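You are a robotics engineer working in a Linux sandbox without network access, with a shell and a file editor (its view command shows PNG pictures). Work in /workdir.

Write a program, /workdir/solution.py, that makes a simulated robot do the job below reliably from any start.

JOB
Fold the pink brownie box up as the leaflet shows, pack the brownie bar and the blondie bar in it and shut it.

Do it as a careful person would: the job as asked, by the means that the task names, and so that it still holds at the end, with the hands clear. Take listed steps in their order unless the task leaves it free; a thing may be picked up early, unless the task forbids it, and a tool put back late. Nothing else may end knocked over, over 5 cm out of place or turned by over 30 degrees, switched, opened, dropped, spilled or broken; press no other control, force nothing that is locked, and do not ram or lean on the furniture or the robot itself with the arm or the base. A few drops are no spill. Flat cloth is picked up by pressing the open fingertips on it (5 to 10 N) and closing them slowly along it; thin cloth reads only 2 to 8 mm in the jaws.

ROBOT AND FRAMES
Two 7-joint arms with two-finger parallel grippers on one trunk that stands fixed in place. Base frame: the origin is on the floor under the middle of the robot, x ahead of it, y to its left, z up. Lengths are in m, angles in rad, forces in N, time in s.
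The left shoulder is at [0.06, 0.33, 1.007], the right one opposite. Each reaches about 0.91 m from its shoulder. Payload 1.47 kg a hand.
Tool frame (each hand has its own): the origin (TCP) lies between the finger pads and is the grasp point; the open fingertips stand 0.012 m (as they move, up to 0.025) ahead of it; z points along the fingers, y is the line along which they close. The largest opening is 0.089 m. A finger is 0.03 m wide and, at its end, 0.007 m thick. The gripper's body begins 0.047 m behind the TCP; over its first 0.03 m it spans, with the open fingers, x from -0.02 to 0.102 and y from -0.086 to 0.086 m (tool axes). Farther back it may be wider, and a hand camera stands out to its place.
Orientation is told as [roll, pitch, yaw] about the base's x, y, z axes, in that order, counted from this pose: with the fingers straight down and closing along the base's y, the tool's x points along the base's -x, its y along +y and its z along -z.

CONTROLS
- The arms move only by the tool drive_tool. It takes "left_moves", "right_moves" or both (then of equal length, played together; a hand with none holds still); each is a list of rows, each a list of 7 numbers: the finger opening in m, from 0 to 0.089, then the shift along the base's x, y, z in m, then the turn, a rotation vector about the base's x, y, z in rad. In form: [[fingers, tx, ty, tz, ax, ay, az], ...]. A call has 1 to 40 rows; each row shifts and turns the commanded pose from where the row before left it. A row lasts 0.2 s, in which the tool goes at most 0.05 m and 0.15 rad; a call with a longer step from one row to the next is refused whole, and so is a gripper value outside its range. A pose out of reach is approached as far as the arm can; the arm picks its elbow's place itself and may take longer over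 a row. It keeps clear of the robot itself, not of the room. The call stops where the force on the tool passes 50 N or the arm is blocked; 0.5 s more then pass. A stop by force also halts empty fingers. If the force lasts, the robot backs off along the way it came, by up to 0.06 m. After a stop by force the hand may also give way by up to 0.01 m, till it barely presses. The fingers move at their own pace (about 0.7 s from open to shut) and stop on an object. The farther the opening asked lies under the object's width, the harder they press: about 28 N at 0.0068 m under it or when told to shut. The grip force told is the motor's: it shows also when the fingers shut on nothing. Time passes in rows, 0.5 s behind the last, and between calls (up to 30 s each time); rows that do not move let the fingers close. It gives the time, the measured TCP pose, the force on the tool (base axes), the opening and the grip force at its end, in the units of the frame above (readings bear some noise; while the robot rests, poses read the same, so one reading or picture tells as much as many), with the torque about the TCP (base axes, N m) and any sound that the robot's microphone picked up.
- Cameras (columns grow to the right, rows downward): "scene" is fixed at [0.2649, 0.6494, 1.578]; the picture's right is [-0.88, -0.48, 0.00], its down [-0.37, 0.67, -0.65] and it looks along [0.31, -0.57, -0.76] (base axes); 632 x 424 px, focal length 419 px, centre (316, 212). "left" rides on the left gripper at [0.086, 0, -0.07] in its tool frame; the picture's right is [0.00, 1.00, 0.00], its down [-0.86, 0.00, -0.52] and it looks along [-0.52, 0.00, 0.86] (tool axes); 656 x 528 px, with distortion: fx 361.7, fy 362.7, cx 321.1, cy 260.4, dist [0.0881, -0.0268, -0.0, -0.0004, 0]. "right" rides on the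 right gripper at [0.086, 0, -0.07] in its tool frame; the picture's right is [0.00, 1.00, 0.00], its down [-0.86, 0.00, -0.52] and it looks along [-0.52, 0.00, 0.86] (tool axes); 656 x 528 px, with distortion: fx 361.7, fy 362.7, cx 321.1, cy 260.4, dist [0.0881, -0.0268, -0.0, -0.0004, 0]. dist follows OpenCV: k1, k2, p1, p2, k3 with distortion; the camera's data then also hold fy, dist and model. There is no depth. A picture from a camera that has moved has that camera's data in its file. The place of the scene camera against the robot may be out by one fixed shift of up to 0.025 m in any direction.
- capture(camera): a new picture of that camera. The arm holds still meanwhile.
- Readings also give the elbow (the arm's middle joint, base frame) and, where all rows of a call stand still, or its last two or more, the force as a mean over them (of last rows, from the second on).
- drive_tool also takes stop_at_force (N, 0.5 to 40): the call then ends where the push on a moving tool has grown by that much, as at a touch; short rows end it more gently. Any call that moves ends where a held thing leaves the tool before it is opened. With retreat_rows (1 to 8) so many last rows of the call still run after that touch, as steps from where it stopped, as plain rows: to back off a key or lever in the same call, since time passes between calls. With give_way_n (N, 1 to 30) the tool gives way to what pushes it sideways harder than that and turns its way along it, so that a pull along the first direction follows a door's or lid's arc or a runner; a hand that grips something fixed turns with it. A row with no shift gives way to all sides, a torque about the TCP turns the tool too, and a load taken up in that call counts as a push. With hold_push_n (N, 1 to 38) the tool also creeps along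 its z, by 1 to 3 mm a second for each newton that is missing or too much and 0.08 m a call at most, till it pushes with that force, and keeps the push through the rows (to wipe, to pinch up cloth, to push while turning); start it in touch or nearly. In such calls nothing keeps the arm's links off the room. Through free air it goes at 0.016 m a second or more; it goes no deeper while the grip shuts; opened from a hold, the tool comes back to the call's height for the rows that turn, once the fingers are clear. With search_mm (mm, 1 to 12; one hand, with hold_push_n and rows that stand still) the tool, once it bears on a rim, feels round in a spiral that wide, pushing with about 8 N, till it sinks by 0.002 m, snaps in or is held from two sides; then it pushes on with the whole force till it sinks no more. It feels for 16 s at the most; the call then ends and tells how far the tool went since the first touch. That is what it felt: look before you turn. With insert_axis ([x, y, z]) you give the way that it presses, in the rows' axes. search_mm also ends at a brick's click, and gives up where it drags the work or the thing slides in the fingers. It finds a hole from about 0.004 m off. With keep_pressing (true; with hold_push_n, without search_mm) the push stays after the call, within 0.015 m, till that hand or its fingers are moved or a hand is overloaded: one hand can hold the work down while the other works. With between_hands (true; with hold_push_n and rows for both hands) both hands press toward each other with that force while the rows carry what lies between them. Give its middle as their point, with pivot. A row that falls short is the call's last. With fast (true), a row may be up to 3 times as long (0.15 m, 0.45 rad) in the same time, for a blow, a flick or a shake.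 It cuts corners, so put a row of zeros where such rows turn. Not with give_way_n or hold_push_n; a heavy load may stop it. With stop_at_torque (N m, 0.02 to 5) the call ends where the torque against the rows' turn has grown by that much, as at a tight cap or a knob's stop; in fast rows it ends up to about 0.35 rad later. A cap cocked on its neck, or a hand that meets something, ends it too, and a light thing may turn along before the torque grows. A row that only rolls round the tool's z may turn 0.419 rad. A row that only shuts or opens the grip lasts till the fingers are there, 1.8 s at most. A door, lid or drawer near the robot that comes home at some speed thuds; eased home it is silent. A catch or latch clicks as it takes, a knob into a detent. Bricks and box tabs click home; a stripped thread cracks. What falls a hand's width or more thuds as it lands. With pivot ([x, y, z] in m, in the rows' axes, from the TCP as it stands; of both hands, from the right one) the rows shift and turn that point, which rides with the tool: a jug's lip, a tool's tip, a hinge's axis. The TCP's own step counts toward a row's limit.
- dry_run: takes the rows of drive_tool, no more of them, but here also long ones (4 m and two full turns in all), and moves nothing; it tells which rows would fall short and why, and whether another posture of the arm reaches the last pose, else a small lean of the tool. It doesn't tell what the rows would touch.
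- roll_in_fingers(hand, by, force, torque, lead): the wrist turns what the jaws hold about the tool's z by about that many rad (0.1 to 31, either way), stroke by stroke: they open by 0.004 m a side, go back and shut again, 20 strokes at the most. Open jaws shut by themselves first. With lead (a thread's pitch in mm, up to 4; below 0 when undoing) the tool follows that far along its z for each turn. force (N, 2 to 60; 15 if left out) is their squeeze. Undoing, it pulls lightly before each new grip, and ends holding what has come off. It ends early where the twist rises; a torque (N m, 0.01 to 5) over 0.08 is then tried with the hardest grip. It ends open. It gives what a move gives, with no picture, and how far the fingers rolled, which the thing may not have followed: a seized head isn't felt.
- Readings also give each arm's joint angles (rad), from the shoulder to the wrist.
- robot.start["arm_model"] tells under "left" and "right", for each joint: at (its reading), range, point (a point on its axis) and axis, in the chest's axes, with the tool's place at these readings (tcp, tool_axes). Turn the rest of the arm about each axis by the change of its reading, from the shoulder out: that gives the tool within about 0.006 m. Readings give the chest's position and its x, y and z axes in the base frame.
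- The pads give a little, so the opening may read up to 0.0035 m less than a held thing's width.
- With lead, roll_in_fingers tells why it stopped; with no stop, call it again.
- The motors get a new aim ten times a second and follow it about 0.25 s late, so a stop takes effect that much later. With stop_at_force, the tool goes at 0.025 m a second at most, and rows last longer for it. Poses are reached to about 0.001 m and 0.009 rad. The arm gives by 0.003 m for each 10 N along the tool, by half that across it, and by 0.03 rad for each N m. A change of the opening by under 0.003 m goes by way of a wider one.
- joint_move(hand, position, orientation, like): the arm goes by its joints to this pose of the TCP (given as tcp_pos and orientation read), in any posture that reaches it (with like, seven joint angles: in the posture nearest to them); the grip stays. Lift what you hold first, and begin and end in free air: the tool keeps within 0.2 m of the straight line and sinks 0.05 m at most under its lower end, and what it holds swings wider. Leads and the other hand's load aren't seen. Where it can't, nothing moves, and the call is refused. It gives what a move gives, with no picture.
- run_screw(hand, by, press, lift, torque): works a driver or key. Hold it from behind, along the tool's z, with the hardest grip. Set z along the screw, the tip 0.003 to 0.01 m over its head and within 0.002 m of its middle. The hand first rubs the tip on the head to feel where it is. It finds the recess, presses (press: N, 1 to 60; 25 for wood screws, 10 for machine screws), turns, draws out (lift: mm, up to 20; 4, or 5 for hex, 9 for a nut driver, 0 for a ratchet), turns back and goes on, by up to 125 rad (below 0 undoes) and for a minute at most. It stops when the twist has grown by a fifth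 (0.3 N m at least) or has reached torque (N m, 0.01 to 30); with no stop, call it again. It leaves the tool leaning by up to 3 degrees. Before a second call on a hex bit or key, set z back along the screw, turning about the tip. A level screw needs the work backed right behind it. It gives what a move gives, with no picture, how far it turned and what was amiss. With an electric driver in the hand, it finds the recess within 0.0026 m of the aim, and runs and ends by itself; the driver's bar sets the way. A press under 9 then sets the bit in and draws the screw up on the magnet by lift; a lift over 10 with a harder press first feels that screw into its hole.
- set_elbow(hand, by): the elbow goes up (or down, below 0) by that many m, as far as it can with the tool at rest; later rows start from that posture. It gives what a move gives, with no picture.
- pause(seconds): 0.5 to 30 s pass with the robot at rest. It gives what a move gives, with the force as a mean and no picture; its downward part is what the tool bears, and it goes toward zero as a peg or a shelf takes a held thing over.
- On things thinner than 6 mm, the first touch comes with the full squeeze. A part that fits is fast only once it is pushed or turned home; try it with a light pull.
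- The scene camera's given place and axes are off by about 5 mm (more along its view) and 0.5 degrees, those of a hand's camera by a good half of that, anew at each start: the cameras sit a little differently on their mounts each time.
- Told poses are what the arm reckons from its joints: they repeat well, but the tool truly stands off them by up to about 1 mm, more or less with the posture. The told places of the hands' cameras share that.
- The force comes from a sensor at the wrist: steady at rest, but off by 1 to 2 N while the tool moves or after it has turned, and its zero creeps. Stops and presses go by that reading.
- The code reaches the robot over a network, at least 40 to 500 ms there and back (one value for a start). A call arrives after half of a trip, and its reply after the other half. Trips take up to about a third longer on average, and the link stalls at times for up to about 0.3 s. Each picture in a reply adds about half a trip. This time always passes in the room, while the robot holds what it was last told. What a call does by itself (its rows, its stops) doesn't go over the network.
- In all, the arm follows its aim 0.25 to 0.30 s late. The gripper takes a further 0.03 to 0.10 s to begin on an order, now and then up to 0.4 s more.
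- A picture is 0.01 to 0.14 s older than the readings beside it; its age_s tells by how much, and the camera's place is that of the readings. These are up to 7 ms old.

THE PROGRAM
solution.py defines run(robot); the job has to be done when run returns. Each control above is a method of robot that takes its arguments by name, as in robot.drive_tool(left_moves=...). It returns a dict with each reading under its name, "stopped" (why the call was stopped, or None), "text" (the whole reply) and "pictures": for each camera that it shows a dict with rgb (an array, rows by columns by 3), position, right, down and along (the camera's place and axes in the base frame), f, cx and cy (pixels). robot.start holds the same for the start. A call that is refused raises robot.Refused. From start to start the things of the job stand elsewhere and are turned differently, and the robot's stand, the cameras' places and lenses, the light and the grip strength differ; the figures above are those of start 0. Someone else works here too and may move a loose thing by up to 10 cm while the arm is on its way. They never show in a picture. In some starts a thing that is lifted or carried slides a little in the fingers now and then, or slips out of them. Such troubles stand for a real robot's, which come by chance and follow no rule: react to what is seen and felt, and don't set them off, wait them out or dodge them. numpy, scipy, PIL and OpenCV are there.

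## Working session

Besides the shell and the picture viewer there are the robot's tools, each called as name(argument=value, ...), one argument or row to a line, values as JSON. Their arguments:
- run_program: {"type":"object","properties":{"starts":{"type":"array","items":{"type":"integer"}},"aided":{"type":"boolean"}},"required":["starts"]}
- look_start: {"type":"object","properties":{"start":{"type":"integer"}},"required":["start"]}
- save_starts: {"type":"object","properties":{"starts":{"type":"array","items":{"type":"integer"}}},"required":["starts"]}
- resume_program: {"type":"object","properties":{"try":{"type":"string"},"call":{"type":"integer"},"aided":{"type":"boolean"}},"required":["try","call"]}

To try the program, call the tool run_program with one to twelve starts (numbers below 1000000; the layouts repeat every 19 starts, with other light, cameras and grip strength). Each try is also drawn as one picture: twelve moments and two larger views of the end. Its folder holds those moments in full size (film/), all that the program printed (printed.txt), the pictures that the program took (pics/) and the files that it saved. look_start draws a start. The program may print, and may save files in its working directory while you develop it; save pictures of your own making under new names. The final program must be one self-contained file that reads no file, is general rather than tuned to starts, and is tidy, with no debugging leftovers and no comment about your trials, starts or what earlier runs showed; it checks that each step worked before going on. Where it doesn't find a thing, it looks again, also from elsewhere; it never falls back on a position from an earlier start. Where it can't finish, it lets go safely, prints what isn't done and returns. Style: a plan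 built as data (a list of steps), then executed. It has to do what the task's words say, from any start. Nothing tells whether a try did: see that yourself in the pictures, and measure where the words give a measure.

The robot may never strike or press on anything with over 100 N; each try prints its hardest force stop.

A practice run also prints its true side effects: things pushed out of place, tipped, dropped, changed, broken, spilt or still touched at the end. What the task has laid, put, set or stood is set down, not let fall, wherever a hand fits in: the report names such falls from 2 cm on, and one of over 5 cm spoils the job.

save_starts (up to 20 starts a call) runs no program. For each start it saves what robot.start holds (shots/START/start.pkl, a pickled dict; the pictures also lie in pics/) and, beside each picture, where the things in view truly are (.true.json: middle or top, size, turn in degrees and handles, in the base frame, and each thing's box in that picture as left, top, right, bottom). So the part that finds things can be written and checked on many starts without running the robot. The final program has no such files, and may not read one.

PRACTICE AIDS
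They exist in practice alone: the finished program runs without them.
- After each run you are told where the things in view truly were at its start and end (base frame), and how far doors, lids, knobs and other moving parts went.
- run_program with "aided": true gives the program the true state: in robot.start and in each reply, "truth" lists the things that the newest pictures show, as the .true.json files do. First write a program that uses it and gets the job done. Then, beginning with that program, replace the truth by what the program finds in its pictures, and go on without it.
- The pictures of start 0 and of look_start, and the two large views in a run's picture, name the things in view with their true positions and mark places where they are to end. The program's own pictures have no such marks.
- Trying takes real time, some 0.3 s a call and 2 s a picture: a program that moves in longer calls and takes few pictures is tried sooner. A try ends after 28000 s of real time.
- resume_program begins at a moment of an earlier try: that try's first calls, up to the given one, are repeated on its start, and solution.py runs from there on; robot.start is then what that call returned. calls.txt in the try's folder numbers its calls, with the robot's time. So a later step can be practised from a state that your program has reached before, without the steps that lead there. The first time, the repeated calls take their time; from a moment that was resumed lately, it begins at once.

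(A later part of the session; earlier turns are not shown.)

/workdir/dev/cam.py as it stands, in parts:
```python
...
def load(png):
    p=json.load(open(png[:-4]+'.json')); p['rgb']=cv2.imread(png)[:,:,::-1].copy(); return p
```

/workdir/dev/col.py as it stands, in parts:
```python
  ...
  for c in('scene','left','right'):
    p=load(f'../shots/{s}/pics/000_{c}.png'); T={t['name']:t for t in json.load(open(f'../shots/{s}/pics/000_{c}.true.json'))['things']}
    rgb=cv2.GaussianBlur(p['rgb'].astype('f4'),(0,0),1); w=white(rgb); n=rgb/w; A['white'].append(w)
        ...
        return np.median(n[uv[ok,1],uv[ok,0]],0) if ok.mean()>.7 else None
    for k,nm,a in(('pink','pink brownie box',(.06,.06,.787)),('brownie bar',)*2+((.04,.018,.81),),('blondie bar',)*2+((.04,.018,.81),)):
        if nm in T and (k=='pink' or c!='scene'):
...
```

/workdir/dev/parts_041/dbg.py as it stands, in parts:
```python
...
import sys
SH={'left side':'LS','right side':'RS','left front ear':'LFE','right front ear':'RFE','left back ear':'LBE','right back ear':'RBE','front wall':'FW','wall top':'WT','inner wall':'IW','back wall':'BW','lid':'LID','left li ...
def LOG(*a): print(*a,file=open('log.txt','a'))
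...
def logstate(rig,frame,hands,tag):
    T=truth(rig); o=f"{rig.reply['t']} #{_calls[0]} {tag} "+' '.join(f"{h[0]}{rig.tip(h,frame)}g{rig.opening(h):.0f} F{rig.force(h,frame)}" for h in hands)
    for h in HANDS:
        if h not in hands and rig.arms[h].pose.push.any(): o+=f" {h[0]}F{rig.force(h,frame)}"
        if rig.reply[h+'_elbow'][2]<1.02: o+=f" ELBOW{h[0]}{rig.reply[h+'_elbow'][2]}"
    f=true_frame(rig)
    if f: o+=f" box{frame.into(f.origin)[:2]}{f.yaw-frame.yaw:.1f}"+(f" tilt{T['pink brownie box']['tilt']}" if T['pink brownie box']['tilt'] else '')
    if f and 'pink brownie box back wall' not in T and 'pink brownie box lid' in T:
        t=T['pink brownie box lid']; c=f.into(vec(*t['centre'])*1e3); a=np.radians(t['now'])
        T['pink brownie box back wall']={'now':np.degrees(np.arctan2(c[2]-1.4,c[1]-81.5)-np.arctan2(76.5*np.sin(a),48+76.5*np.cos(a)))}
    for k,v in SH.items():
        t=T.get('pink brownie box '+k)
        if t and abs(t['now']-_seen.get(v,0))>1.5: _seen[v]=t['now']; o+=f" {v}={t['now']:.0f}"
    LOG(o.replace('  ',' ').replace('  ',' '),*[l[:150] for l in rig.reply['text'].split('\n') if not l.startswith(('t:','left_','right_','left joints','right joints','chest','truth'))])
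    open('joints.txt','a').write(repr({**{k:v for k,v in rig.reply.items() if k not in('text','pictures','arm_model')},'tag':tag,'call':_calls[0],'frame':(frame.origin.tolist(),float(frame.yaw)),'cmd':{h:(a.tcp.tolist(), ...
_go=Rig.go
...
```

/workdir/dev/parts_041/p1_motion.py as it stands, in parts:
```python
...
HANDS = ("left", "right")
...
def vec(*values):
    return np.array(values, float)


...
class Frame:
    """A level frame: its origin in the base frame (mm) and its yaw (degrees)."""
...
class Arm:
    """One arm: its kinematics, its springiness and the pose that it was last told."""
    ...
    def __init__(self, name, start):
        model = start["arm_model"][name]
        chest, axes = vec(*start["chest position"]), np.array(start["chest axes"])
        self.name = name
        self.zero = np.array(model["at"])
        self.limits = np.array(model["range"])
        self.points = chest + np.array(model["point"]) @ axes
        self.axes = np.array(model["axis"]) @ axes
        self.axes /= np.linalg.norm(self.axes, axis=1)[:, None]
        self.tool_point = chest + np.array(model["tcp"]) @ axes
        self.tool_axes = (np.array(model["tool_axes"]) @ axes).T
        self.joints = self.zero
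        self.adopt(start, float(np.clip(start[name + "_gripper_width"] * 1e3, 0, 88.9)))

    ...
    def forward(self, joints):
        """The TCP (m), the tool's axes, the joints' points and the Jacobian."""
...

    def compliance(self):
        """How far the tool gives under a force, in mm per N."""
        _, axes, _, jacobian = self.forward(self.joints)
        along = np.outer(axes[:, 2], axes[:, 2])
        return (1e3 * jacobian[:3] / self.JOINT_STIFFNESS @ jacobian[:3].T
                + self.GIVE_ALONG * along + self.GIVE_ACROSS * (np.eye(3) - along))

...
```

View /workdir/m.png

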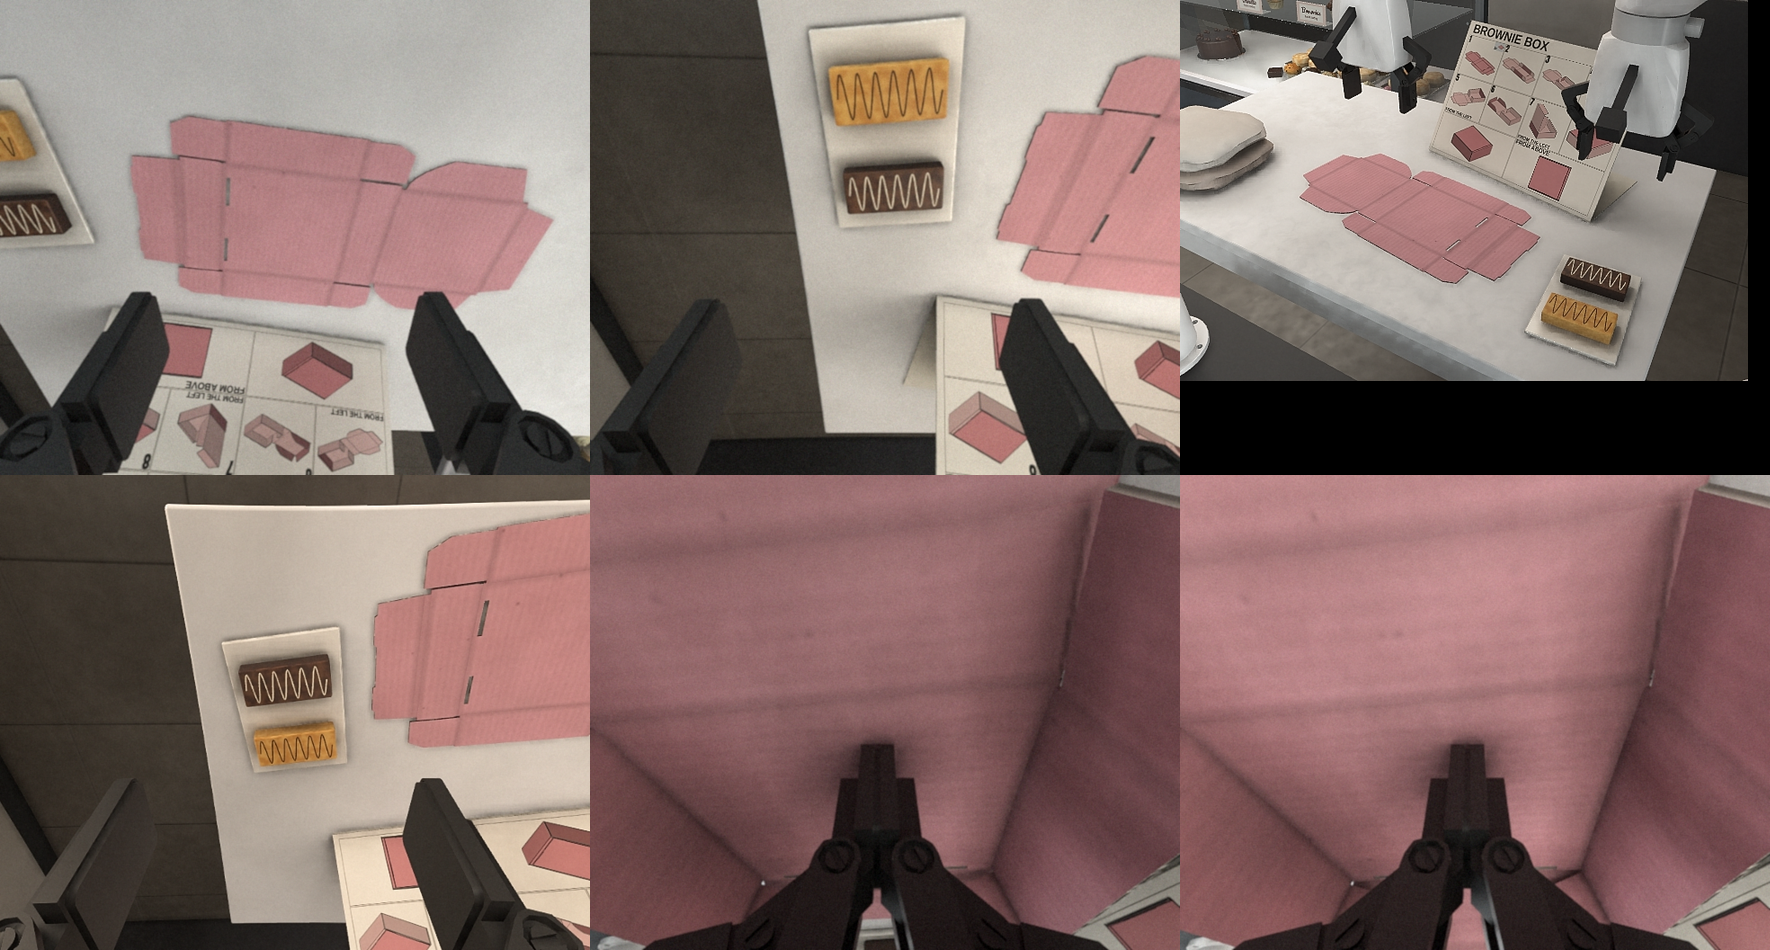

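```bash
cd /workdir/dev; cat > parts/p2_vision.py <<'E'


# ---------------------------------------------------------------- the things

CARD = 2.8
HALF = CARD / 2
BAR = vec(100, 46, 20)
SIDES = {-1: "near", 1: "far"}
ENDS = {-1: "front", 1: "back"}


@dataclass
class Part:
    """A panel of the flat blank. The box's frame is at the middle of its floor, with y toward the lid."""
    parent: str
    hinge: np.ndarray
    outward: np.ndarray
    outline: list


def blank_parts():
    def mirrored(points):
        return [(-x, y) for x, y in reversed(points)]

    def whole(*half):
        return list(half) + mirrored(half)
    parts = {
        "floor": Part("", 0 * Y, Y, whole((76.3, -81.5), (76.3, 81.5))),
        "front wall": Part("floor", -81.5 * Y, -Y, whole((76.5, -129.4), (76.5, -81.5))),
        "wall top": Part("front wall", -129.4 * Y, -Y, whole((72.3, -136.2), (74, -129.4))),
        "inner wall": Part("wall top", -136.2 * Y, -Y, whole((24, -181), (27, -184), (55, -184), (58, -181),
                                                             (69, -181), (72.3, -136.2))),
        "back wall": Part("floor", 81.5 * Y, Y, whole((75, 81.5), (75, 129.6))),
        "lid": Part("back wall", 129.6 * Y, Y, whole((71.8, 129.6), (71.8, 282.3))),
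        "flap": Part("lid", 282.3 * Y, Y, whole((66, 282.3), (54.5, 321.5))),
    }
    for side, name in SIDES.items():
        placed = list if side > 0 else mirrored
        parts[name + " side"] = Part("floor", 76.3 * side * X, side * X,
                                     placed([(76.3, -78), (122, -78), (122, 78), (76.3, 78)]))
        parts[name + " front ear"] = Part(name + " side", -78 * Y, -Y,
                                          placed([(77.5, -138), (111, -138), (120, -118), (120, -78), (77.5, -78)]))
        parts[name + " back ear"] = Part(name + " side", 78 * Y, Y,
                                         placed([(77.5, 78), (120, 78), (120, 114), (111, 134), (77.5, 134)]))
        parts[name + " wing"] = Part("lid", 71.8 * side * X, side * X,
                                     placed([(71.8, 137), (90, 150), (103, 165), (109.5, 180), (109.5, 261), (71.8, 276)]))
    return parts


class Thing:
    """Flat faces of one colour. The state holds the place (mm), the turn and the hinge angles (degrees)."""

    def __init__(self, name, parts, faces):
        self.name, self.parts = name, parts
        self.state = dict.fromkeys(["x", "y", "z", "yaw", "pitch", "roll", *parts], 0.0)
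        self.faces, points, owners = [], [], []
        for part, corners in faces:
            first = len(points)
            for start, end in zip(corners, np.roll(corners, -1, axis=0)):
                points += list(np.linspace(start, end, int(np.linalg.norm(end - start) / 6) + 1, endpoint=False))
            self.faces.append(np.arange(first, len(points)))
            owners += [list(parts).index(part)] * (len(points) - first)
        self.flat, self.owners = np.array(points), np.array(owners)
        self.following = np.concatenate([np.roll(face, -1) for face in self.faces])

    @property
    def frame(self):
        return Frame(vec(*(self.state[axis] for axis in "xyz")), self.state["yaw"])

    def points(self, **changes):
        """The points round all faces, in the base frame."""
        state = {**self.state, **changes}
        attitude = Rotation.from_euler("xyz", [state["roll"], state["pitch"], state["yaw"]], degrees=True)
        placed = {"": (attitude.as_matrix(), vec(*(state[axis] for axis in "xyz")))}
        for name, part in self.parts.items():
            (rot, shift), hinge = placed[part.parent], part.hinge + HALF * Z
            own = cv2.Rodrigues(np.radians(state[name]) * vec(part.outward[1], -part.outward[0], 0))[0]
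            placed[name] = rot @ own, shift + rot @ (hinge - own @ hinge)
        rots, shifts = (np.array(column)[self.owners] for column in zip(*(placed[name] for name in self.parts)))
        return np.einsum("nij,nj->ni", rots, self.flat) + shifts


def layer(outline, height):
    return np.array([(x, y, height) for x, y in outline], float)


def make_box():
    parts = blank_parts()
    return Thing("box", parts, [(name, face) for name, part in parts.items()
                                for face in (layer(part.outline, CARD), layer(part.outline, 0)[::-1])])


def make_bar(name):
    outline = np.array([(1, -1), (1, 1), (-1, 1), (-1, -1)]) * BAR[:2] / 2
    top, foot = layer(outline, BAR[2] / 2), layer(outline, -BAR[2] / 2)
    faces = [top, foot[::-1]] + [np.array([foot[k - 1], foot[k], top[k], top[k - 1]]) for k in range(4)]
    return Thing(name, {"body": Part("", 0 * Y, Y, list(outline))}, [("body", face) for face in faces])


# ---------------------------------------------------------------- seeing

def ramp(values, low, high):
    return np.clip((values - low) / (high - low), 0, 1)


def sample(image, pixels):
    pixels = np.clip(pixels, -99, 9999).astype(np.float32)
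    return cv2.remap(image, pixels[..., 0], pixels[..., 1], cv2.INTER_LINEAR)


def fill(shape, polygons):
    mask = np.zeros(shape, np.float32)
    for polygon in polygons:
        if len(polygon) > 2:
            cv2.fillPoly(mask, [np.round(np.clip(polygon, -2e4, 2e4) * 8).astype(np.int32)], 1.0, shift=3)
    return mask


@dataclass
class Camera:
    """What is learnt of a camera: how it sits on its mount (mm, degrees) and its colour cast."""
    mount: np.ndarray = field(default_factory=lambda: np.zeros(6))
    white: np.ndarray = None


class View:
    """One picture, with the places of the arms' links that may hide things in it."""
    NEAREST = 15.0
    LINK_RADIUS = 62.0

    def __init__(self, camera, picture, links):
        self.camera, self.links = camera, links
        self.position = vec(*picture["position"]) * 1e3
        self.axes = np.array([picture["right"], picture["down"], picture["along"]], float)
        self.focal = vec(picture["f"], picture.get("fy", picture["f"]))
        self.centre = vec(picture["cx"], picture["cy"])
        self.distortion = vec(*picture.get("dist", (0, 0)))
        rgb = cv2.GaussianBlur(np.asarray(picture["rgb"], np.float32), (0, 0), 0.8)
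        if camera.white is None:
            grey = rgb[np.ptp(rgb, axis=2) < 0.25 * rgb.max(axis=2)]
            camera.white = np.median(grey[grey[:, 1] >= np.percentile(grey[:, 1], 60)], axis=0)
        rgb /= camera.white
        self.red, green, blue = cv2.split(rgb / np.float32(np.percentile(rgb[::4, ::4, 0], 85)))
        self.shape, self.colours = self.red.shape, (self.red, green, blue)
        self.cache = {}

    def project(self, points):
        """The pixels of the points, and the mm that a pixel spans at each."""
        local = (points - self.position) @ self.axes.T - self.camera.mount[:3]
        local = local @ cv2.Rodrigues(np.radians(self.camera.mount[3:]))[0]
        flat = local[..., :2] / np.maximum(local[..., 2:], 1.0)
        square = np.minimum(np.sum(flat ** 2, axis=-1, keepdims=True), 1.7)
        stretch = 1 + square * (self.distortion[0] + square * self.distortion[1])
        return self.centre + self.focal * flat * stretch, local[..., 2] / self.focal[0]

    def maps(self, name):
        """For the thing of that name: a picture in which its edges stand out, and the evidence,
        which is 1 on its colour, -1 where something else is plainly seen and 0 where it may be hidden."""
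        if name not in self.cache:
            red, green, blue = self.colours
            total = red + green + blue + 0.02
            magenta, warmth = (red + blue - 2 * green) / total, (red - blue) / total
            if name == "box":
                contrast, like = 2 * red + blue - 3 * green, ramp(magenta, 0.05, 0.1) * ramp(red, 0.28, 0.38)
            elif name == "blondie":
                contrast, like = green - blue, ramp(warmth, 0.14, 0.22) * ramp(magenta, 0.07, 0.03) * ramp(red, 0.3, 0.5)
            else:
                contrast = -red
                like = (ramp((red - green) / total, 0.04, 0.065) * ramp(magenta, 0.1, 0.07)
                        * ramp((green - blue) / total, 0.11, 0.08) * ramp(red, 0.85, 0.7))
            if name != "box":
                like = cv2.morphologyEx(cv2.medianBlur(like, 3), cv2.MORPH_CLOSE, np.ones((5, 5)))
            plain = ramp(red, 0.35, 0.5)
            for pixel, scale in zip(*self.project(self.links)):
                if scale * self.focal[0] > self.LINK_RADIUS:
                    cv2.circle(plain, tuple(int(value) for value in pixel), int(self.LINK_RADIUS / scale), 0.0, -1)
            self.cache[name] = contrast, like - (1 - like) * plain
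        return self.cache[name]

    def silhouette(self, thing, points):
        """The mask of the thing's faces that look toward the camera, and those faces."""
        pixels, scale = self.project(points)
        turning = np.sum(np.cross(points - self.position, points[thing.following] - self.position)
                         * (points[np.concatenate([face * 0 + face[0] for face in thing.faces])] - self.position), axis=1)
        faces = [face[scale[face] * self.focal[0] > self.NEAREST] for face in thing.faces if turning[face].sum() < 0]
        return fill(self.shape, [pixels[face] for face in faces]), faces

    def agreement(self, thing, **changes):
        """The evidence that the thing covers in this state, in square mm."""
        scale = (self.position[2] - thing.state["z"]) / max(-self.axes[2, 2], 0.5) / self.focal[0]
        return np.sum(self.silhouette(thing, thing.points(**changes))[0] * self.maps(thing.name)[1]) * scale ** 2

    def edges(self, thing, reach):
        """Seeks the thing's outline within reach (mm). Gives a function for how far the outline is off
        the edges found (mm), their weights, and the number of places where an edge should have been seen."""
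        points, (contrast, evidence) = thing.points(), self.maps(thing.name)
        mask, faces = self.silhouette(thing, points)
        pixels, scale = self.project(points)
        chosen = np.concatenate(faces + [[0]])
        along = pixels[thing.following[chosen]] - pixels[chosen]
        middle, scale = pixels[chosen] + along / 2, np.maximum(scale[chosen], 0.05)
        normal = along[:, ::-1] * (-1, 1) / (np.linalg.norm(along, axis=1, keepdims=True) + 1e-9)

        def across(image, offsets):
            return sample(image, middle[:, None] + offsets[..., None] * normal[:, None])
        beside = np.maximum(2.5, 2.5 / scale)[:, None] * vec(-1, 1, 2)
        outline = np.all(np.abs(across(mask + 1, beside) - (2, 1, 1)) < 0.2, axis=1)
        offsets = np.maximum(0.6, reach / scale / 20)[:, None] * np.arange(-25, 26)
        like, level = np.maximum(across(evidence, offsets), 0), across(contrast, offsets)
        fall = np.maximum(level[:, 4:-6] - level[:, 6:-4], 0)
        offsets, step = offsets[:, 5:-5], like[:, :-10] - like[:, 10:]
        merit = fall * (step > 0.5) * np.maximum(0, 1 - (offsets / (1 + 1.2 * reach / scale[:, None])) ** 2)
        peak = fall ** 2 * (np.abs(np.arange(41) - merit.argmax(axis=1)[:, None]) <= 3) + 1e-12
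        found = middle + normal * (np.sum(peak * offsets, axis=1) / peak.sum(axis=1))[:, None]
        hit = outline & (merit.max(axis=1) > 0)
        due = hit | outline & np.all(np.abs(across(evidence, beside * 1.5)) > 0.6, axis=1)

        def misses(now):
            places = self.project((now[chosen[hit]] + now[thing.following[chosen[hit]]]) / 2)[0]
            return np.sum((places - found[hit]) * normal[hit], axis=1) * scale[hit]
        misses.debug = chosen[hit], found[hit], middle[due & ~hit]
        return misses, 1 / (4 + 2 * scale[hit] ** 2), due.sum()


def fit(thing, views, spreads, reaches, cameras=()):
    """Lays the thing's outline on the edges in the views, by changing the parts of its state named in spreads
    and the mounts of the cameras (each given with its spread in mm). Gives for each view the number of places
    where outline and edge meet and the number where they should."""
    free = [(thing.state, key, spread) for key, spread in spreads.items()]
    free += [(camera.mount, k, spread if k < 3 else 0.4) for camera, spread in cameras for k in range(6)]
    gone = np.zeros(len(free))
    for reach in reaches:
        finders, weights, due = zip(*(view.edges(thing, reach) for view in views))

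        def misses():
            points = thing.points()
            return np.concatenate([finder(points) for finder in finders])
        base, slopes, step = misses(), [], np.zeros(len(free))
        for values, key, spread in free:
            values[key] += 0.01 * spread
            slopes.append((misses() - base) / 0.01)
            values[key] -= 0.01 * spread
        slopes = np.array(slopes)
        for width in reach * vec(2, 1, 0.7, 0.5, 0.5, 0.5):
            weighted = slopes * np.concatenate(weights) / (1 + ((base + step @ slopes) / width) ** 2) ** 2
            step = -np.linalg.solve(weighted @ slopes.T + np.eye(len(free)), weighted @ base + gone)
        gone += step
        for (values, key, spread), change in zip(free, step):
            values[key] += change * spread
    return np.array([np.sum(np.abs(finder(thing.points())) < 2.5) for finder in finders]), np.array(due)


def ground(centre, span, cell):
    """A level grid round the centre; its columns run along x and its rows along y."""
    steps = np.arange(-(span // cell), span // cell + 1) * cell
    return centre + steps[None, :, None] * X + steps[:, None, None] * Y


def search(thing, views, span, turns, cell=4.0):
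    """Tries every place within the span and every one of the turns. Gives the best score,
    which is about 1 for each view with the whole thing in it, and that state."""
    origin, best = thing.frame.origin, (-np.inf, None)
    size = int((np.linalg.norm(thing.points() - origin, axis=1).max() + 30) // cell)
    places = ground(origin, span, cell)
    plane = ground(origin, span + size * cell, cell)
    floors = [sample(view.maps(thing.name)[1], view.project(plane)[0]) for view in views]
    for by in turns:
        points = thing.points(yaw=thing.state["yaw"] + by)
        score = -0.02 * np.tanh(np.linalg.norm(places - origin, axis=2) / 10 + abs(by) / 3)
        for view, floor in zip(views, floors):
            rays = points - view.position
            cast = view.position + rays * (origin[2] - view.position[2]) / np.minimum(rays[:, 2:], -5)
            inside = fill((2 * size + 1,) * 2, [(cast[face] - origin)[:, :2] / cell + size for face in thing.faces])
            ring = cv2.dilate(inside, np.ones((7, 7))) - inside
            template = 0.6 * inside / (inside.sum() + 1) - 0.4 * ring / (ring.sum() + 1)
            score += cv2.matchTemplate(floor, template.astype(np.float32), cv2.TM_CCORR)
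        if score.max() > best[0]:
            x, y, z = places.reshape(-1, 3)[score.argmax()]
            best = score.max(), {"x": x, "y": y, "z": z, "yaw": thing.state["yaw"] + by}
    return best


def find_blank(box, view):
    """Places the flat blank from one view. The size at which it appears tells the table's height."""
    count, _, stats, middles = cv2.connectedComponentsWithStats((view.maps(box.name)[1] > 0.5).astype(np.uint8))
    if count < 2:
        return 0.0
    ray = np.append((middles[1 + stats[1:, cv2.CC_STAT_AREA].argmax()] - view.centre) / view.focal, 1) @ view.axes
    trials = []
    for height in range(600, 960, 30):
        box.state.update(zip("xyz", view.position + ray * (height - view.position[2]) / min(ray[2], -0.1)), yaw=0.0)
        trials.append(search(box, [view], 200, range(-180, 180, 6), 8.0))
    score, state = max(trials, key=lambda trial: trial[0])
    box.state.update(state)
    fit(box, [view], {"x": 50, "y": 50, "z": 50, "yaw": 10}, (25, 15, 8, 4))
    return score


def find_table_edge(box, views):
    """The x at which the dark floor gives way to the table."""
    plane = ground(box.frame.origin, 320, 2.0)[40:-40:4, :150]
    seen = np.max([sample(view.red, view.project(plane)[0]) for view in views], axis=0)
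    rise = np.mean((seen[:, 4:] - seen[:, :-4]) * (seen[:, :-4] > 0.05) * (np.roll(seen, 3, axis=1)[:, :-4] > 0), axis=0)
    return plane[0, rise.argmax() + 2 if rise.max() > 0.08 else 0, 0]


def find_leaflet(box, views):
    """The least x of the leaflet's pink drawings, as seen against the table."""
    plane, least = ground(box.frame.origin + 280 * X, 280, 2.0), np.inf
    for view in views:
        blank = cv2.dilate(view.silhouette(box, box.points())[0], np.ones((15, 15)))
        marks = cv2.erode(view.maps(box.name)[1] * (1 - blank) * (view.red > 0.5), np.ones((4, 4)))
        least = np.min(plane[sample(marks, view.project(plane)[0]) > 0.9, 0], initial=least)
    return least
E
python3 - <<'E'
s=open('/workdir/dev/parts/p1_motion.py').read()
s=s.replace('''    def compliance(self):''','''    def links(self):
        """Points along the arm from the shoulder to the gripper's body (mm)."""
        tcp, axes, points, _ = self.forward(self.joints)
        chain = np.vstack([points, tcp - 0.1 * axes[:, 2]]) * 1e3
        return np.linspace(chain[:-1], chain[1:], 9).reshape(-1, 3)

    def compliance(self):''')
open('/workdir/dev/parts/p1_motion.py','w').write(s)
E
cat > vlib.py <<'E'
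import pickle,json,time,sys,glob
exec(open('/workdir/dev/parts/p1_motion.py').read()+open('/workdir/dev/parts/p2_vision.py').read())
np.set_printoptions(precision=1,suppress=True,linewidth=200)
def overlay(v,rgb,things,k=1):
    im=cv2.resize(np.ascontiguousarray(rgb[:,:,::-1]),None,fx=k,fy=k,interpolation=cv2.INTER_CUBIC)
    for t in things:
        P=t.points(); px=(v.project(P)[0]+.5)*k-.5
        for f in v.silhouette(t,P)[1]:
            if len(f)>2: cv2.polylines(im,[(np.clip(px[f],-9999,9999)*8).astype('i4')],True,(255,80,0),1,cv2.LINE_AA,3)
        _,a,b=v.edges(t,3)[0].debug
        for p in a: cv2.circle(im,tuple(((p+.5)*k).astype(int).tolist()),1,(0,255,0),-1)
        for p in b: cv2.circle(im,tuple(((p+.5)*k).astype(int).tolist()),2,(0,0,255),-1)
    return im
def sheet(ims,cols,path='/workdir/m.png',k=1):
    h=max(i.shape[0] for i in ims); w=max(i.shape[1] for i in ims); W=np.zeros((h*-(-len(ims)//cols),w*cols,3),'u1')
    for n,i in enumerate(ims): W[n//cols*h:,n%cols*w:][:i.shape[0],:i.shape[1]]=i if i.ndim==3 else i[...,None]
    cv2.imwrite(path,cv2.resize(W,None,fx=k,fy=k,interpolation=cv2.INTER_AREA))
E
cat > t1.py <<'E'
from vlib import *
R={}; L={}
for s in range(19):
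    st=pickle.load(open(f'../shots/{s}/start.pkl','rb')); links=np.vstack([Arm(h,st).links() for h in HANDS])
    T={t['name']:t for c in('scene','left','right') for t in json.load(open(f'../shots/{s}/pics/000_{c}.true.json'))['things']}
    t0=time.time(); V={c:View(Camera(),p,links) for c,p in st['pictures'].items()}; b=make_box(); sc=find_blank(b,V['scene']); t1=time.time()
    tr=np.r_[np.array(T['pink brownie box']['centre'][:2])*1e3,783.8,T['pink brownie box']['yaw']]; e=lambda:np.r_[b.frame.origin,b.frame.yaw]-tr
    e0=e(); vs=list(V.values())
    b.state.update(search(b,[V['left']],40,[0])[1])
    m=fit(b,vs,dict(x=50,y=50,z=50,yaw=5),(25,15,8,5,3,3),[(V['scene'].camera,15),(V['left'].camera,2),(V['right'].camera,2)])
    ed,lf=find_table_edge(b,vs),find_leaflet(b,vs)
    o=f"{s} {sc:.2f} {e0} {e()} {m[0]}/{m[1]} edge {ed:.0f} leaf {lf:.0f} t{t1-t0:.1f},{time.time()-t1:.1f}"
    for c in('left','right'):
        f=V[c].edges(b,5)[0]
        for i,r in zip(f.debug[0],f(b.points())): R.setdefault(i,[]).append(r)
    L[s]=dict(box=tr,edge=ed,leaflet=lf,bars={})
    for n in('brownie','blondie'):
        r=make_bar(n); r.state.update(x=b.state['x'],y=b.state['y']-250,z=b.state['z']+16)
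        sc,stt=search(r,vs,320,range(0,180,15)); r.state.update(stt); m=fit(r,vs,dict(x=10,y=10,yaw=10),(8,5,3))
        t=T.get(n+' bar'); L[s]['bars'][n]=dict(r.state)
        o+=f" |{sc:.1f} {m[0].sum()}/{m[1].sum()}"+(f"{np.r_[r.frame.origin[:2]-np.array(t['centre'][:2])*1e3,(r.state['yaw']-t['yaw']+90)%180-90]}" if t else '')
    print(o.replace('  ',' ').replace('  ',' '))
pickle.dump(L,open('layouts.pkl','wb'))
print(' '.join(f"({(b.flat[i]+b.flat[b.following[i]])[0]/2:.0f},{(b.flat[i]+b.flat[b.following[i]])[1]/2:.0f}){np.median(r):.1f}" for i,r in sorted(R.items()) if len(r)>4 and abs(np.median(r))>.6))
print(np.median(np.concatenate(list(R.values()))))
E
python3 t1.py
```

```text
0 0.85 [-6.6 23.4 21.4 -0.9] [-7.9 -0.7 2.8 -0.2] [231 100 246]/[250 101 254] edge 390 leaf 876 t2.9,0.4 |1.8 106/153[-11.8 3.5 1. ] |2.0 133/159[-9.9 2.6 2.1]
1 0.89 [21.5 1.6 14.2 0.4] [-1.3 0.4 -1.7 0.1] [252 88 245]/[254 88 254] edge 349 leaf 731 t2.7,0.4 |1.3 92/121[-2.4 4. 0.3] |1.4 125/135[-1.3 2.2 0.2]
2 0.86 [-19.1 13.2 11.8 0.6] [-9.1 -3.7 2.6 0.6] [254 117 252]/[261 117 263] edge 334 leaf 804 t2.5,0.4 |1.1 75/84[-8.7 -1.9 -0.6] |1.3 78/99[-9.8 -1.2 -0.6]
3 0.89 [ -3.9 -10.7 1.6 0.3] [-6.8 -0.3 5.4 0. ] [255 127 238]/[259 133 245] edge 393 leaf 875 t2.3,0.3 |1.7 115/172[-7.5 1.9 0.4] |1.7 87/141[-7.7 1. -0.5]
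4 0.81 [-24. 40.7 7.4 0.1] [-3.1 -4.8 4.9 -0.1] [251 107 185]/[252 107 204] edge 336 leaf 806 t2.0,0.3 |1.3 101/148[-2.7 -2.6 -0.3] |2.1 105/166[-3. -3.3 1.9]
5 0.84 [ 7.2 19.1 19.4 0. ] [-4.1 -2.4 -0.2 -0.4] [256 84 249]/[257 84 255] edge 327 leaf 795 t2.5,0.3 |1.5 65/133[-5.7 3. 1. ] |2.2 107/167[-3.9 2.1 0.5]
6 0.91 [-24. -16.5 18.8 0.2] [-9.6 -4.3 -1. -0.1] [254 0 218]/[254 0 221] edge 390 leaf 828 t2.5,0.3 |0.7 57/75[-9.3 -3.2 -0.4] |1.2 69/94[-10.9 -3.7 -1.4]
7 0.90 [-1.1 7.3 13.1 0.6] [-5.3 -2.1 -0.1 0.1] [247 96 249]/[249 100 253] edge 250 leaf 658 t2.3,0.3 |1.7 140/151[-5. -0.3 0.1] |1.5 156/162[-4.9 -0.5 -0.4]
8 0.89 [20.2 7.1 25.7 1.3] [-5.6 -2.4 5.6 0.8] [239 117 261]/[257 117 264] edge 329 leaf 749 t2.3,0.3 |1.6 118/139[-3.2 -0.6 1. ] |1.9 110/141[-5.1 1.6 2.7]
9 0.84 [-10.6 6.6 2. -0. ] [-2.2 -2.6 3.7 -0.5] [253 88 115]/[253 88 117] edge 247 leaf 679 t2.3,0.3 |1.0 103/117[-2.7 0.9 -0.5] |1.5 83/119[-3.2 1.3 -1.2]
10 0.83 [-7.6 6.9 9.6 -0.3] [-5.9 -4.9 1.9 -0.6] [253 0 242]/[253 0 253] edge 391 leaf 769 t2.3,0.2 |0.7 52/103[-6.9 -3.6 -0.1] |0.7 41/67[-9. -4.5 -1.9]
11 0.85 [ 2.7 -22.8 24.6 0.3] [-1.6 2.6 1.3 -0. ] [232 84 234]/[236 84 242] edge 397 leaf 869 t2.0,0.2 |1.9 127/177[-3.3 5.3 0.2] |1.7 131/148[-3. 5.3 0.2]
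12 0.81 [-29.3 7.5 3.6 0.7] [-4.6 -5.7 2.8 0.3] [252 58 120]/[258 58 120] edge 244 leaf 664 t2.3,0.3 |1.4 102/132[-4.9 -1. -0. ] |1.5 116/134[-3.4 -2.7 -0.1]
13 0.92 [-4.8 10.2 14.5 -0.3] [-5.7 -2.7 11.3 -0.3] [255 106 168]/[256 108 211] edge 424 leaf 916 t2.3,0.4 |1.2 69/108[-8.1 -2.9 -1.4] |1.9 94/175[-6.6 -0.3 -3.3]
14 0.76 [15.8 -9. 11.2 0.2] [-6.7 -8.1 3.9 0.1] [254 0 262]/[255 105 264] edge 380 leaf 774 t2.2,0.3 |1.3 117/160[-6.4 -6.2 0.5] |1.8 91/153[-8.6 -3.6 0.7]
15 0.86 [-23.2 -14.4 9.7 0. ] [-5.6 -3.5 2.1 0.3] [255 62 210]/[256 62 222] edge 296 leaf 678 t2.4,0.4 |1.3 127/149[-5.4 -1.5 0.5] |2.0 154/182[-6.3 -0.8 0.9]
16 0.89 [-14.8 -9.7 15.4 -1. ] [-7.8 0.1 5.3 -0.5] [252 140 238]/[254 148 243] edge 293 leaf 715 t2.4,0.4 |1.5 151/170[-6.1 3. 0.2] |2.0 148/188[-8.4 2.1 1.5]
17 0.89 [ 23.7 -22.2 15.8 -0.1] [-9. 7. 0.7 0.3] [ 40 0 235]/[194 0 244] edge 388 leaf 544 t2.3,0.3 |0.2 20/104[-12.6 -7.3 8.5] |0.7 50/93[32.1 -9.6 -2.8]
18 0.83 [-9.2 0.1 13.9 -0. ] [-6.4 0.1 4.9 0.1] [257 157 260]/[259 163 266] edge 388 leaf 816 t2.1,0.4 |1.7 121/167[-5.9 1.4 -0.5] |2.1 119/195[-6.9 2.2 -0.2]
(-74,-129)-1.3 (69,-178)-0.7 (70,-173)-0.7 (70,-167)-0.7 (70,-161)-0.7 (71,-156)-0.7 (72,133)0.9 (72,138)-4.8 (69,282)0.9 (-72,138)-2.7 (52,322)0.6 (46,322)0.6 (-120,-81)-0.6 (-112,-136)0.9 (-108,-138)0.8 (-103,-138)1.0 (-97,-138)0.9 (-91,-138)0.9 (-86,-138)1.0 (-80,-138)1.0 (-120,91)-0.6 (-120,81)-1.0 (-74,275)0.7 (-80,273)0.7 (-95,156)-1.1 (-92,152)-1.6 (-88,148)-2.0 (-83,145)-2.8 (-79,142)-2.6 (80,-138)1.3 (86,-138)1.2 (91,-138)1.1 (97,-138)1.2 (103,-138)1.1 (108,-138)1.0 (112,-136)0.7 (120,-109)-0.6 (120,-98)-0.7 (120,-92)-0.6 (120,-81)-0.6 (120,81)-0.7 (120,101)-0.6 (120,106)-0.6 (108,134)1.0 (103,134)0.9 (97,134)0.9 (91,134)0.9 (86,134)0.9 (80,134)1.7 (79,142)-4.1 (83,145)-4.2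 (88,148)-3.4 (92,152)-2.6 (95,156)-2.1 (98,159)-1.8 (101,163)-0.9 (106,172)-0.9 (108,178)-1.0 (110,189)-0.7 (110,194)-0.7 (110,200)-0.7 (110,206)-0.7 (110,223)-0.6 (110,229)-0.6 (110,241)-0.7 (110,252)-0.6 (107,262)1.4 (101,264)1.4 (96,266)1.2 (91,268)1.3 (85,271)1.3 (80,273)1.2 (74,275)1.0
-0.1514365117367048
```

```bash
cd /workdir
sed -n '3,6p;26,54p' runs/035*/log.txt | cut -c1-170 | sed 's/ box\[[^]]*\]-\?0\.[0-9]//'; sed 's/ box\[[^]]*\]-\?0\.[0-9]//' runs/041*/log.txt | cut -c1-190; python3 - <<'E'
import pickle,numpy as np
np.set_printoptions(precision=2,suppress=True,linewidth=200)
S=[pickle.load(open(f'shots/{s}/start.pkl','rb')) for s in range(19)]
for h in('left','right'):
    for k in('_tcp_pos','_orientation','_joint angles'):
        a=np.array([s[h+k] for s in S]); print(h+k,a.min(0),a.max(0))
E
```

```text
18.2 #4 stroke l[-87.8 22.6 40.6]g32 F[-18.6 -1.2 10.7] r[ 35.1 -22.3 3.1]g0 F[ 7.1 1.5 23.9] LS=53
20.7 #5 stroke l[-116.6 21.4 23.9]g30 F[-4.9 -2.4 -0.3] r[ 35.1 -22.2 3. ]g0 F[ 0.3 1. 23.8] LS=23
32.4 #7 stroke l[-35.6 21.6 29.8]g30 F[-6.6 -2.9 3.1] r[ 35. -22.2 3. ]g0 F[ 2.2 0. 24.7] LS=134
34.2 #8 crease l[-89.4 21.5 30.4]g30 F[-4.9 -2.7 -0.2] rF[ 2.1 -0.1 24.7] LS=78
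113.6 #29 raise_front r[ 0. -173.3 7.9]g30 F[0.2 0. 0.6] lF[-6.8 -3.2 24.2]
117.5 #30 stroke l[-1.4 34.6 6.1]g0 F[-6.1 -2. 23. ] r[ -0.3 -171.7 6.2]g30 F[-0.1 -0.1 0.2]
121.3 #31 stroke l[-1.4 34.8 6.1]g0 F[-7.2 -1.1 23.8] r[ 0.6 -139.7 61.4]g31 F[-0. -3. 0.5] FW=29 WT=12 IW=11
125.6 #32 stroke l[-1.3 34.8 6.1]g0 F[-7.4 -1.3 23.8] r[ 0.1 -61.3 92.1]g30 F[ 0.2 -1. 1.2] FW=88 WT=7 IW=6
127.0 #33 raise_front r[ 0.4 -148.3 51. ]g30 F[-0.1 -0.1 0. ] lF[-7.3 -0.9 24.3] FW=44 WT=1 IW=1
129.7 #34 press_back_ears l[-1. 82.2 62.8]g88 F[-4.9 -3.2 -0.2]
131.7 #35 press_back_ears l[-0.3 82. 36.6]g80 F[-4.9 -2.8 9.4] LS=92 RS=92
135.2 #36 roll_front r[ 0.7 -115.5 79.9]g55 F[-0.2 -0.8 -0.3] lF[-5. -1.6 9.3] tilt2 FW=87 WT=4 IW=3 BW=2
137.6 #37 roll_front r[ 0.8 -59.1 46.2]g58 F[ 0.1 -1.2 3.1] lF[-4.5 -3.6 9.1] FW=90 WT=64 IW=13 BW=0
138.7 #38 roll_front r[ 1.7 -59.7 39. ]g51 F[-1.7 -4.9 8.5] lF[-4.1 -2.4 8.8] WT=69 IW=28
139.8 #39 roll_front r[ 2. -62.6 30.2]g44 F[-0.9 -3.9 8.2] lF[-4.6 -2.3 9.1] IW=54
142.2 #41 roll_front r[ 1.2 -68.5 20.2]g30 F[ 0.3 -0.7 4.2] lF[-6.3 -2.5 11.3] RBE=92 FW=88 WT=88 IW=57
143.0 #42 roll_front r[ -0.5 -67.8 14.1]g37 F[-0.1 0.8 2.4] lF[-6.5 -3. 11.5]
144.0 #43 roll_front r[ 0. -70.6 8.6]g37 F[0.5 1.5 1.1] lF[-6.6 -2.8 11.6] IW=63
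145.4 #44 roll_front r[ 0.2 -71.9 8.3]g33 F[0.1 2.3 0.2] lF[-6.4 -1.9 11.4] tilt1 IW=68
147.2 #45 roll_front r[ 1.1 -77.6 9.8]g13 F[-1.4 -6.6 3.9] lF[-5.4 -0.6 10.8] tilt1 LBE=96 RBE=94 FW=90 WT=69 IW=111
148.1 #46 roll_front r[ 1.1 -77.4 10.8]g12 F[ 1.9 -1.6 2.8] lF[-5.7 -0.6 11. ] tilt2 BW=2
148.9 #47 roll_front r[ 0.2 -77.6 10.7]g11 F[1.8 4.7 1. ] lF[-5.9 -2. 11.4] tilt2
149.8 #48 roll_front r[ -1.2 -77.9 7. ]g10 F[ 1.7 4.7 -2.2] lF[-5.6 -3.6 11.2] tilt1
150.6 #49 roll_front r[ -1. -78.4 5.5]g10 F[-0.5 2.6 -0.4] lF[-5.4 -4. 11. ] RBE=93 BW=0
151.5 #50 roll_front r[ -0.9 -78.3 5.4]g10 F[-0.3 2.7 8.4] lF[-5.4 -3.8 11. ]
152.9 #51 roll_front r[ -1.3 -79.3 4.8]g12 F[1.3 2.5 9.9] lF[-5.3 -3.7 11. ] WT=72 IW=108
153.7 #52 roll_front r[ -1.2 -80.6 4.9]g14 F[-1.1 0.2 11.1] lF[-5.2 -3.4 10.5]
156.2 #53 roll_front r[ -0.8 -78.5 8. ]g24 F[-0. 0.1 0. ] lF[-5.5 -3.5 11.2] IW=106
158.0 #54 click_front r[ -0.9 -76.6 59.7]g0 F[0. 0. 0.1] lF[-5.3 -3.1 10.9]
160.4 #55 click_front r[ -0.5 -75.3 49.9]g0 F[ 1.1 1.8 28.2] lF[-4.8 -3.2 10.4] WT=89 IW=90 heard: click, click
161.8 #56 click_front r[ -1.1 -76.9 70. ]g0 F[0.2 0. 0.2] lF[-5.3 -3.1 11.1]
163.8 #58 run l[-3.5 81.9 82.5]g77 F[-5. -2.5 -0.8] LBE=93 RBE=90
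166.7 #59 run l[-104.1 234.9 4.5]g30 F[-4.9 -2.6 -0.1]
292.4 #100 shut_lid r[ -0.9 -74.5 50.6]g0 F[-4.7 -3.8 24.3] LS=91 RS=91 LFE=90 RFE=90 LBE=92 FW=91 WT=89 IW=90 BW=41 LID=6 LW=51 RW=45 FL=93
296.2 #101 stroke l[ 63.3 96.3 162.9]g76 F[-5.1 -1.3 -0.8] r[ -0.9 -74.5 50.8]g0 F[-1.2 -1.1 18.6] RBE=90 BW=82 LID=11
298.3 #102 stroke l[ 63.1 32.7 144.9]g76 F[-5.2 -0.5 -0.6] r[ -0.9 -74.5 50.8]g0 F[-1.3 -1.1 18.7] BW=90 LID=31
301.5 #103 shut_lid l[ 64.8 24. 139.3]g76 F[-6.1 -1.4 0.1] r[-115.8 2.8 129.7]g0 F[-0. 0.3 0.3]
303.2 #104 shut_lid l[ 32.8 24.1 139.9]g78 F[ 5.1 -1.4 -0.5] r[-82.1 2.9 130. ]g0 F[-10.9 -0.9 1.2] LW=106 RW=105
304.2 #105 shut_lid l[ 32.7 9.6 128.7]g78 F[ 4.7 -1.7 -0.6] r[-81.9 -10. 115.2]g0 F[-10.1 0.1 1.7] LID=40
305.2 #106 shut_lid l[ 32.6 -5. 111.6]g78 F[ 5.5 -1.5 -0.4] r[-81.3 -22.1 93.8]g0 F[-10.7 -0.9 0.6] LID=52
306.3 #107 shut_lid l[ 32.5 -17.9 88.6]g78 F[ 5.4 -1.8 -0.1] r[-81.5 -31. 67.2]g0 F[-10.6 -1.3 0.3] LID=67
308.4 #109 shut_lid l[ 55.3 -17.5 87.4]g76 F[-5.2 -3.6 -0.7] r[-104.2 -29.3 68.1]g0 F[ 0.5 -0. 0.3] LS=90 LW=88 RW=89
309.4 #110 shut_lid l[ 56. -11.6 100.2]g76 F[-5. -2.9 -0.7]
311.8 #111 shut_lid l[ 53.9 -20.2 73.1]g77 F[-5.1 -2.1 0.4] r[ 0.3 -105.6 56.7]g0 F[ 0.1 -0.3 0.2] LID=72
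313.6 #112 shut_lid r[ -0.3 -73.2 55.4]g0 F[-0.2 -1.2 -0.7] FL=112
314.8 #113 shut_lid l[ 54.7 -22. 62.4]g77 F[-5.3 -1.1 3.9] r[ -0.6 -75.9 55.6]g0 F[-0.2 -1.9 -2.1] LID=78 FL=119
316.0 #114 shut_lid r[ -0. -129.9 79.9]g0 F[ 0.2 -0.1 0. ] FL=97
317.0 #115 shut_lid l[ 53.2 -23.7 50.9]g77 F[-6.1 -3.2 0.8] LID=84 FL=95
318.0 #116 shut_lid l[ 54. -22.4 41.6]g76 F[-4.9 -2.5 1. ] LID=89 FL=93
319.7 #117 shut_lid l[ 53.9 -22.9 38.4]g77 F[-5.2 -4.1 1.2] LID=91
320.5 #118 shut_lid l[ 53.2 -22.7 57.1]g76 F[-5.1 -3.3 -0.5]
322.3 #119 run l[ -0.5 -24.8 199.8]g64 F[-4.8 -1.9 -0.4]
330.8 #120 run l[ -0.3 -24.9 199.5]g64 F[-4.8 -2.4 -0.3]
left_tcp_pos [0.34 0.1  1.02] [0.45 0.36 1.12]
left_orientation [-0. -0. -0.] [0.   0.   0.01]
left_joint angles [ 0.48 -0.76 -0.85  1.95 -0.53  1.25 -2.77] [ 1.49 -0.07  0.05  2.2   0.    1.62 -2.35]
right_tcp_pos [ 0.32 -0.68  0.99] [ 0.44 -0.08  1.12]
right_orientation [-0. -0. -0.] [0. 0. 0.]
right_joint angles [-1.12 -0.67 -0.88  1.79 -0.41  1.21 -2.59] [1.48 0.15 0.85 2.15 0.49 1.54 2.7 ]
```

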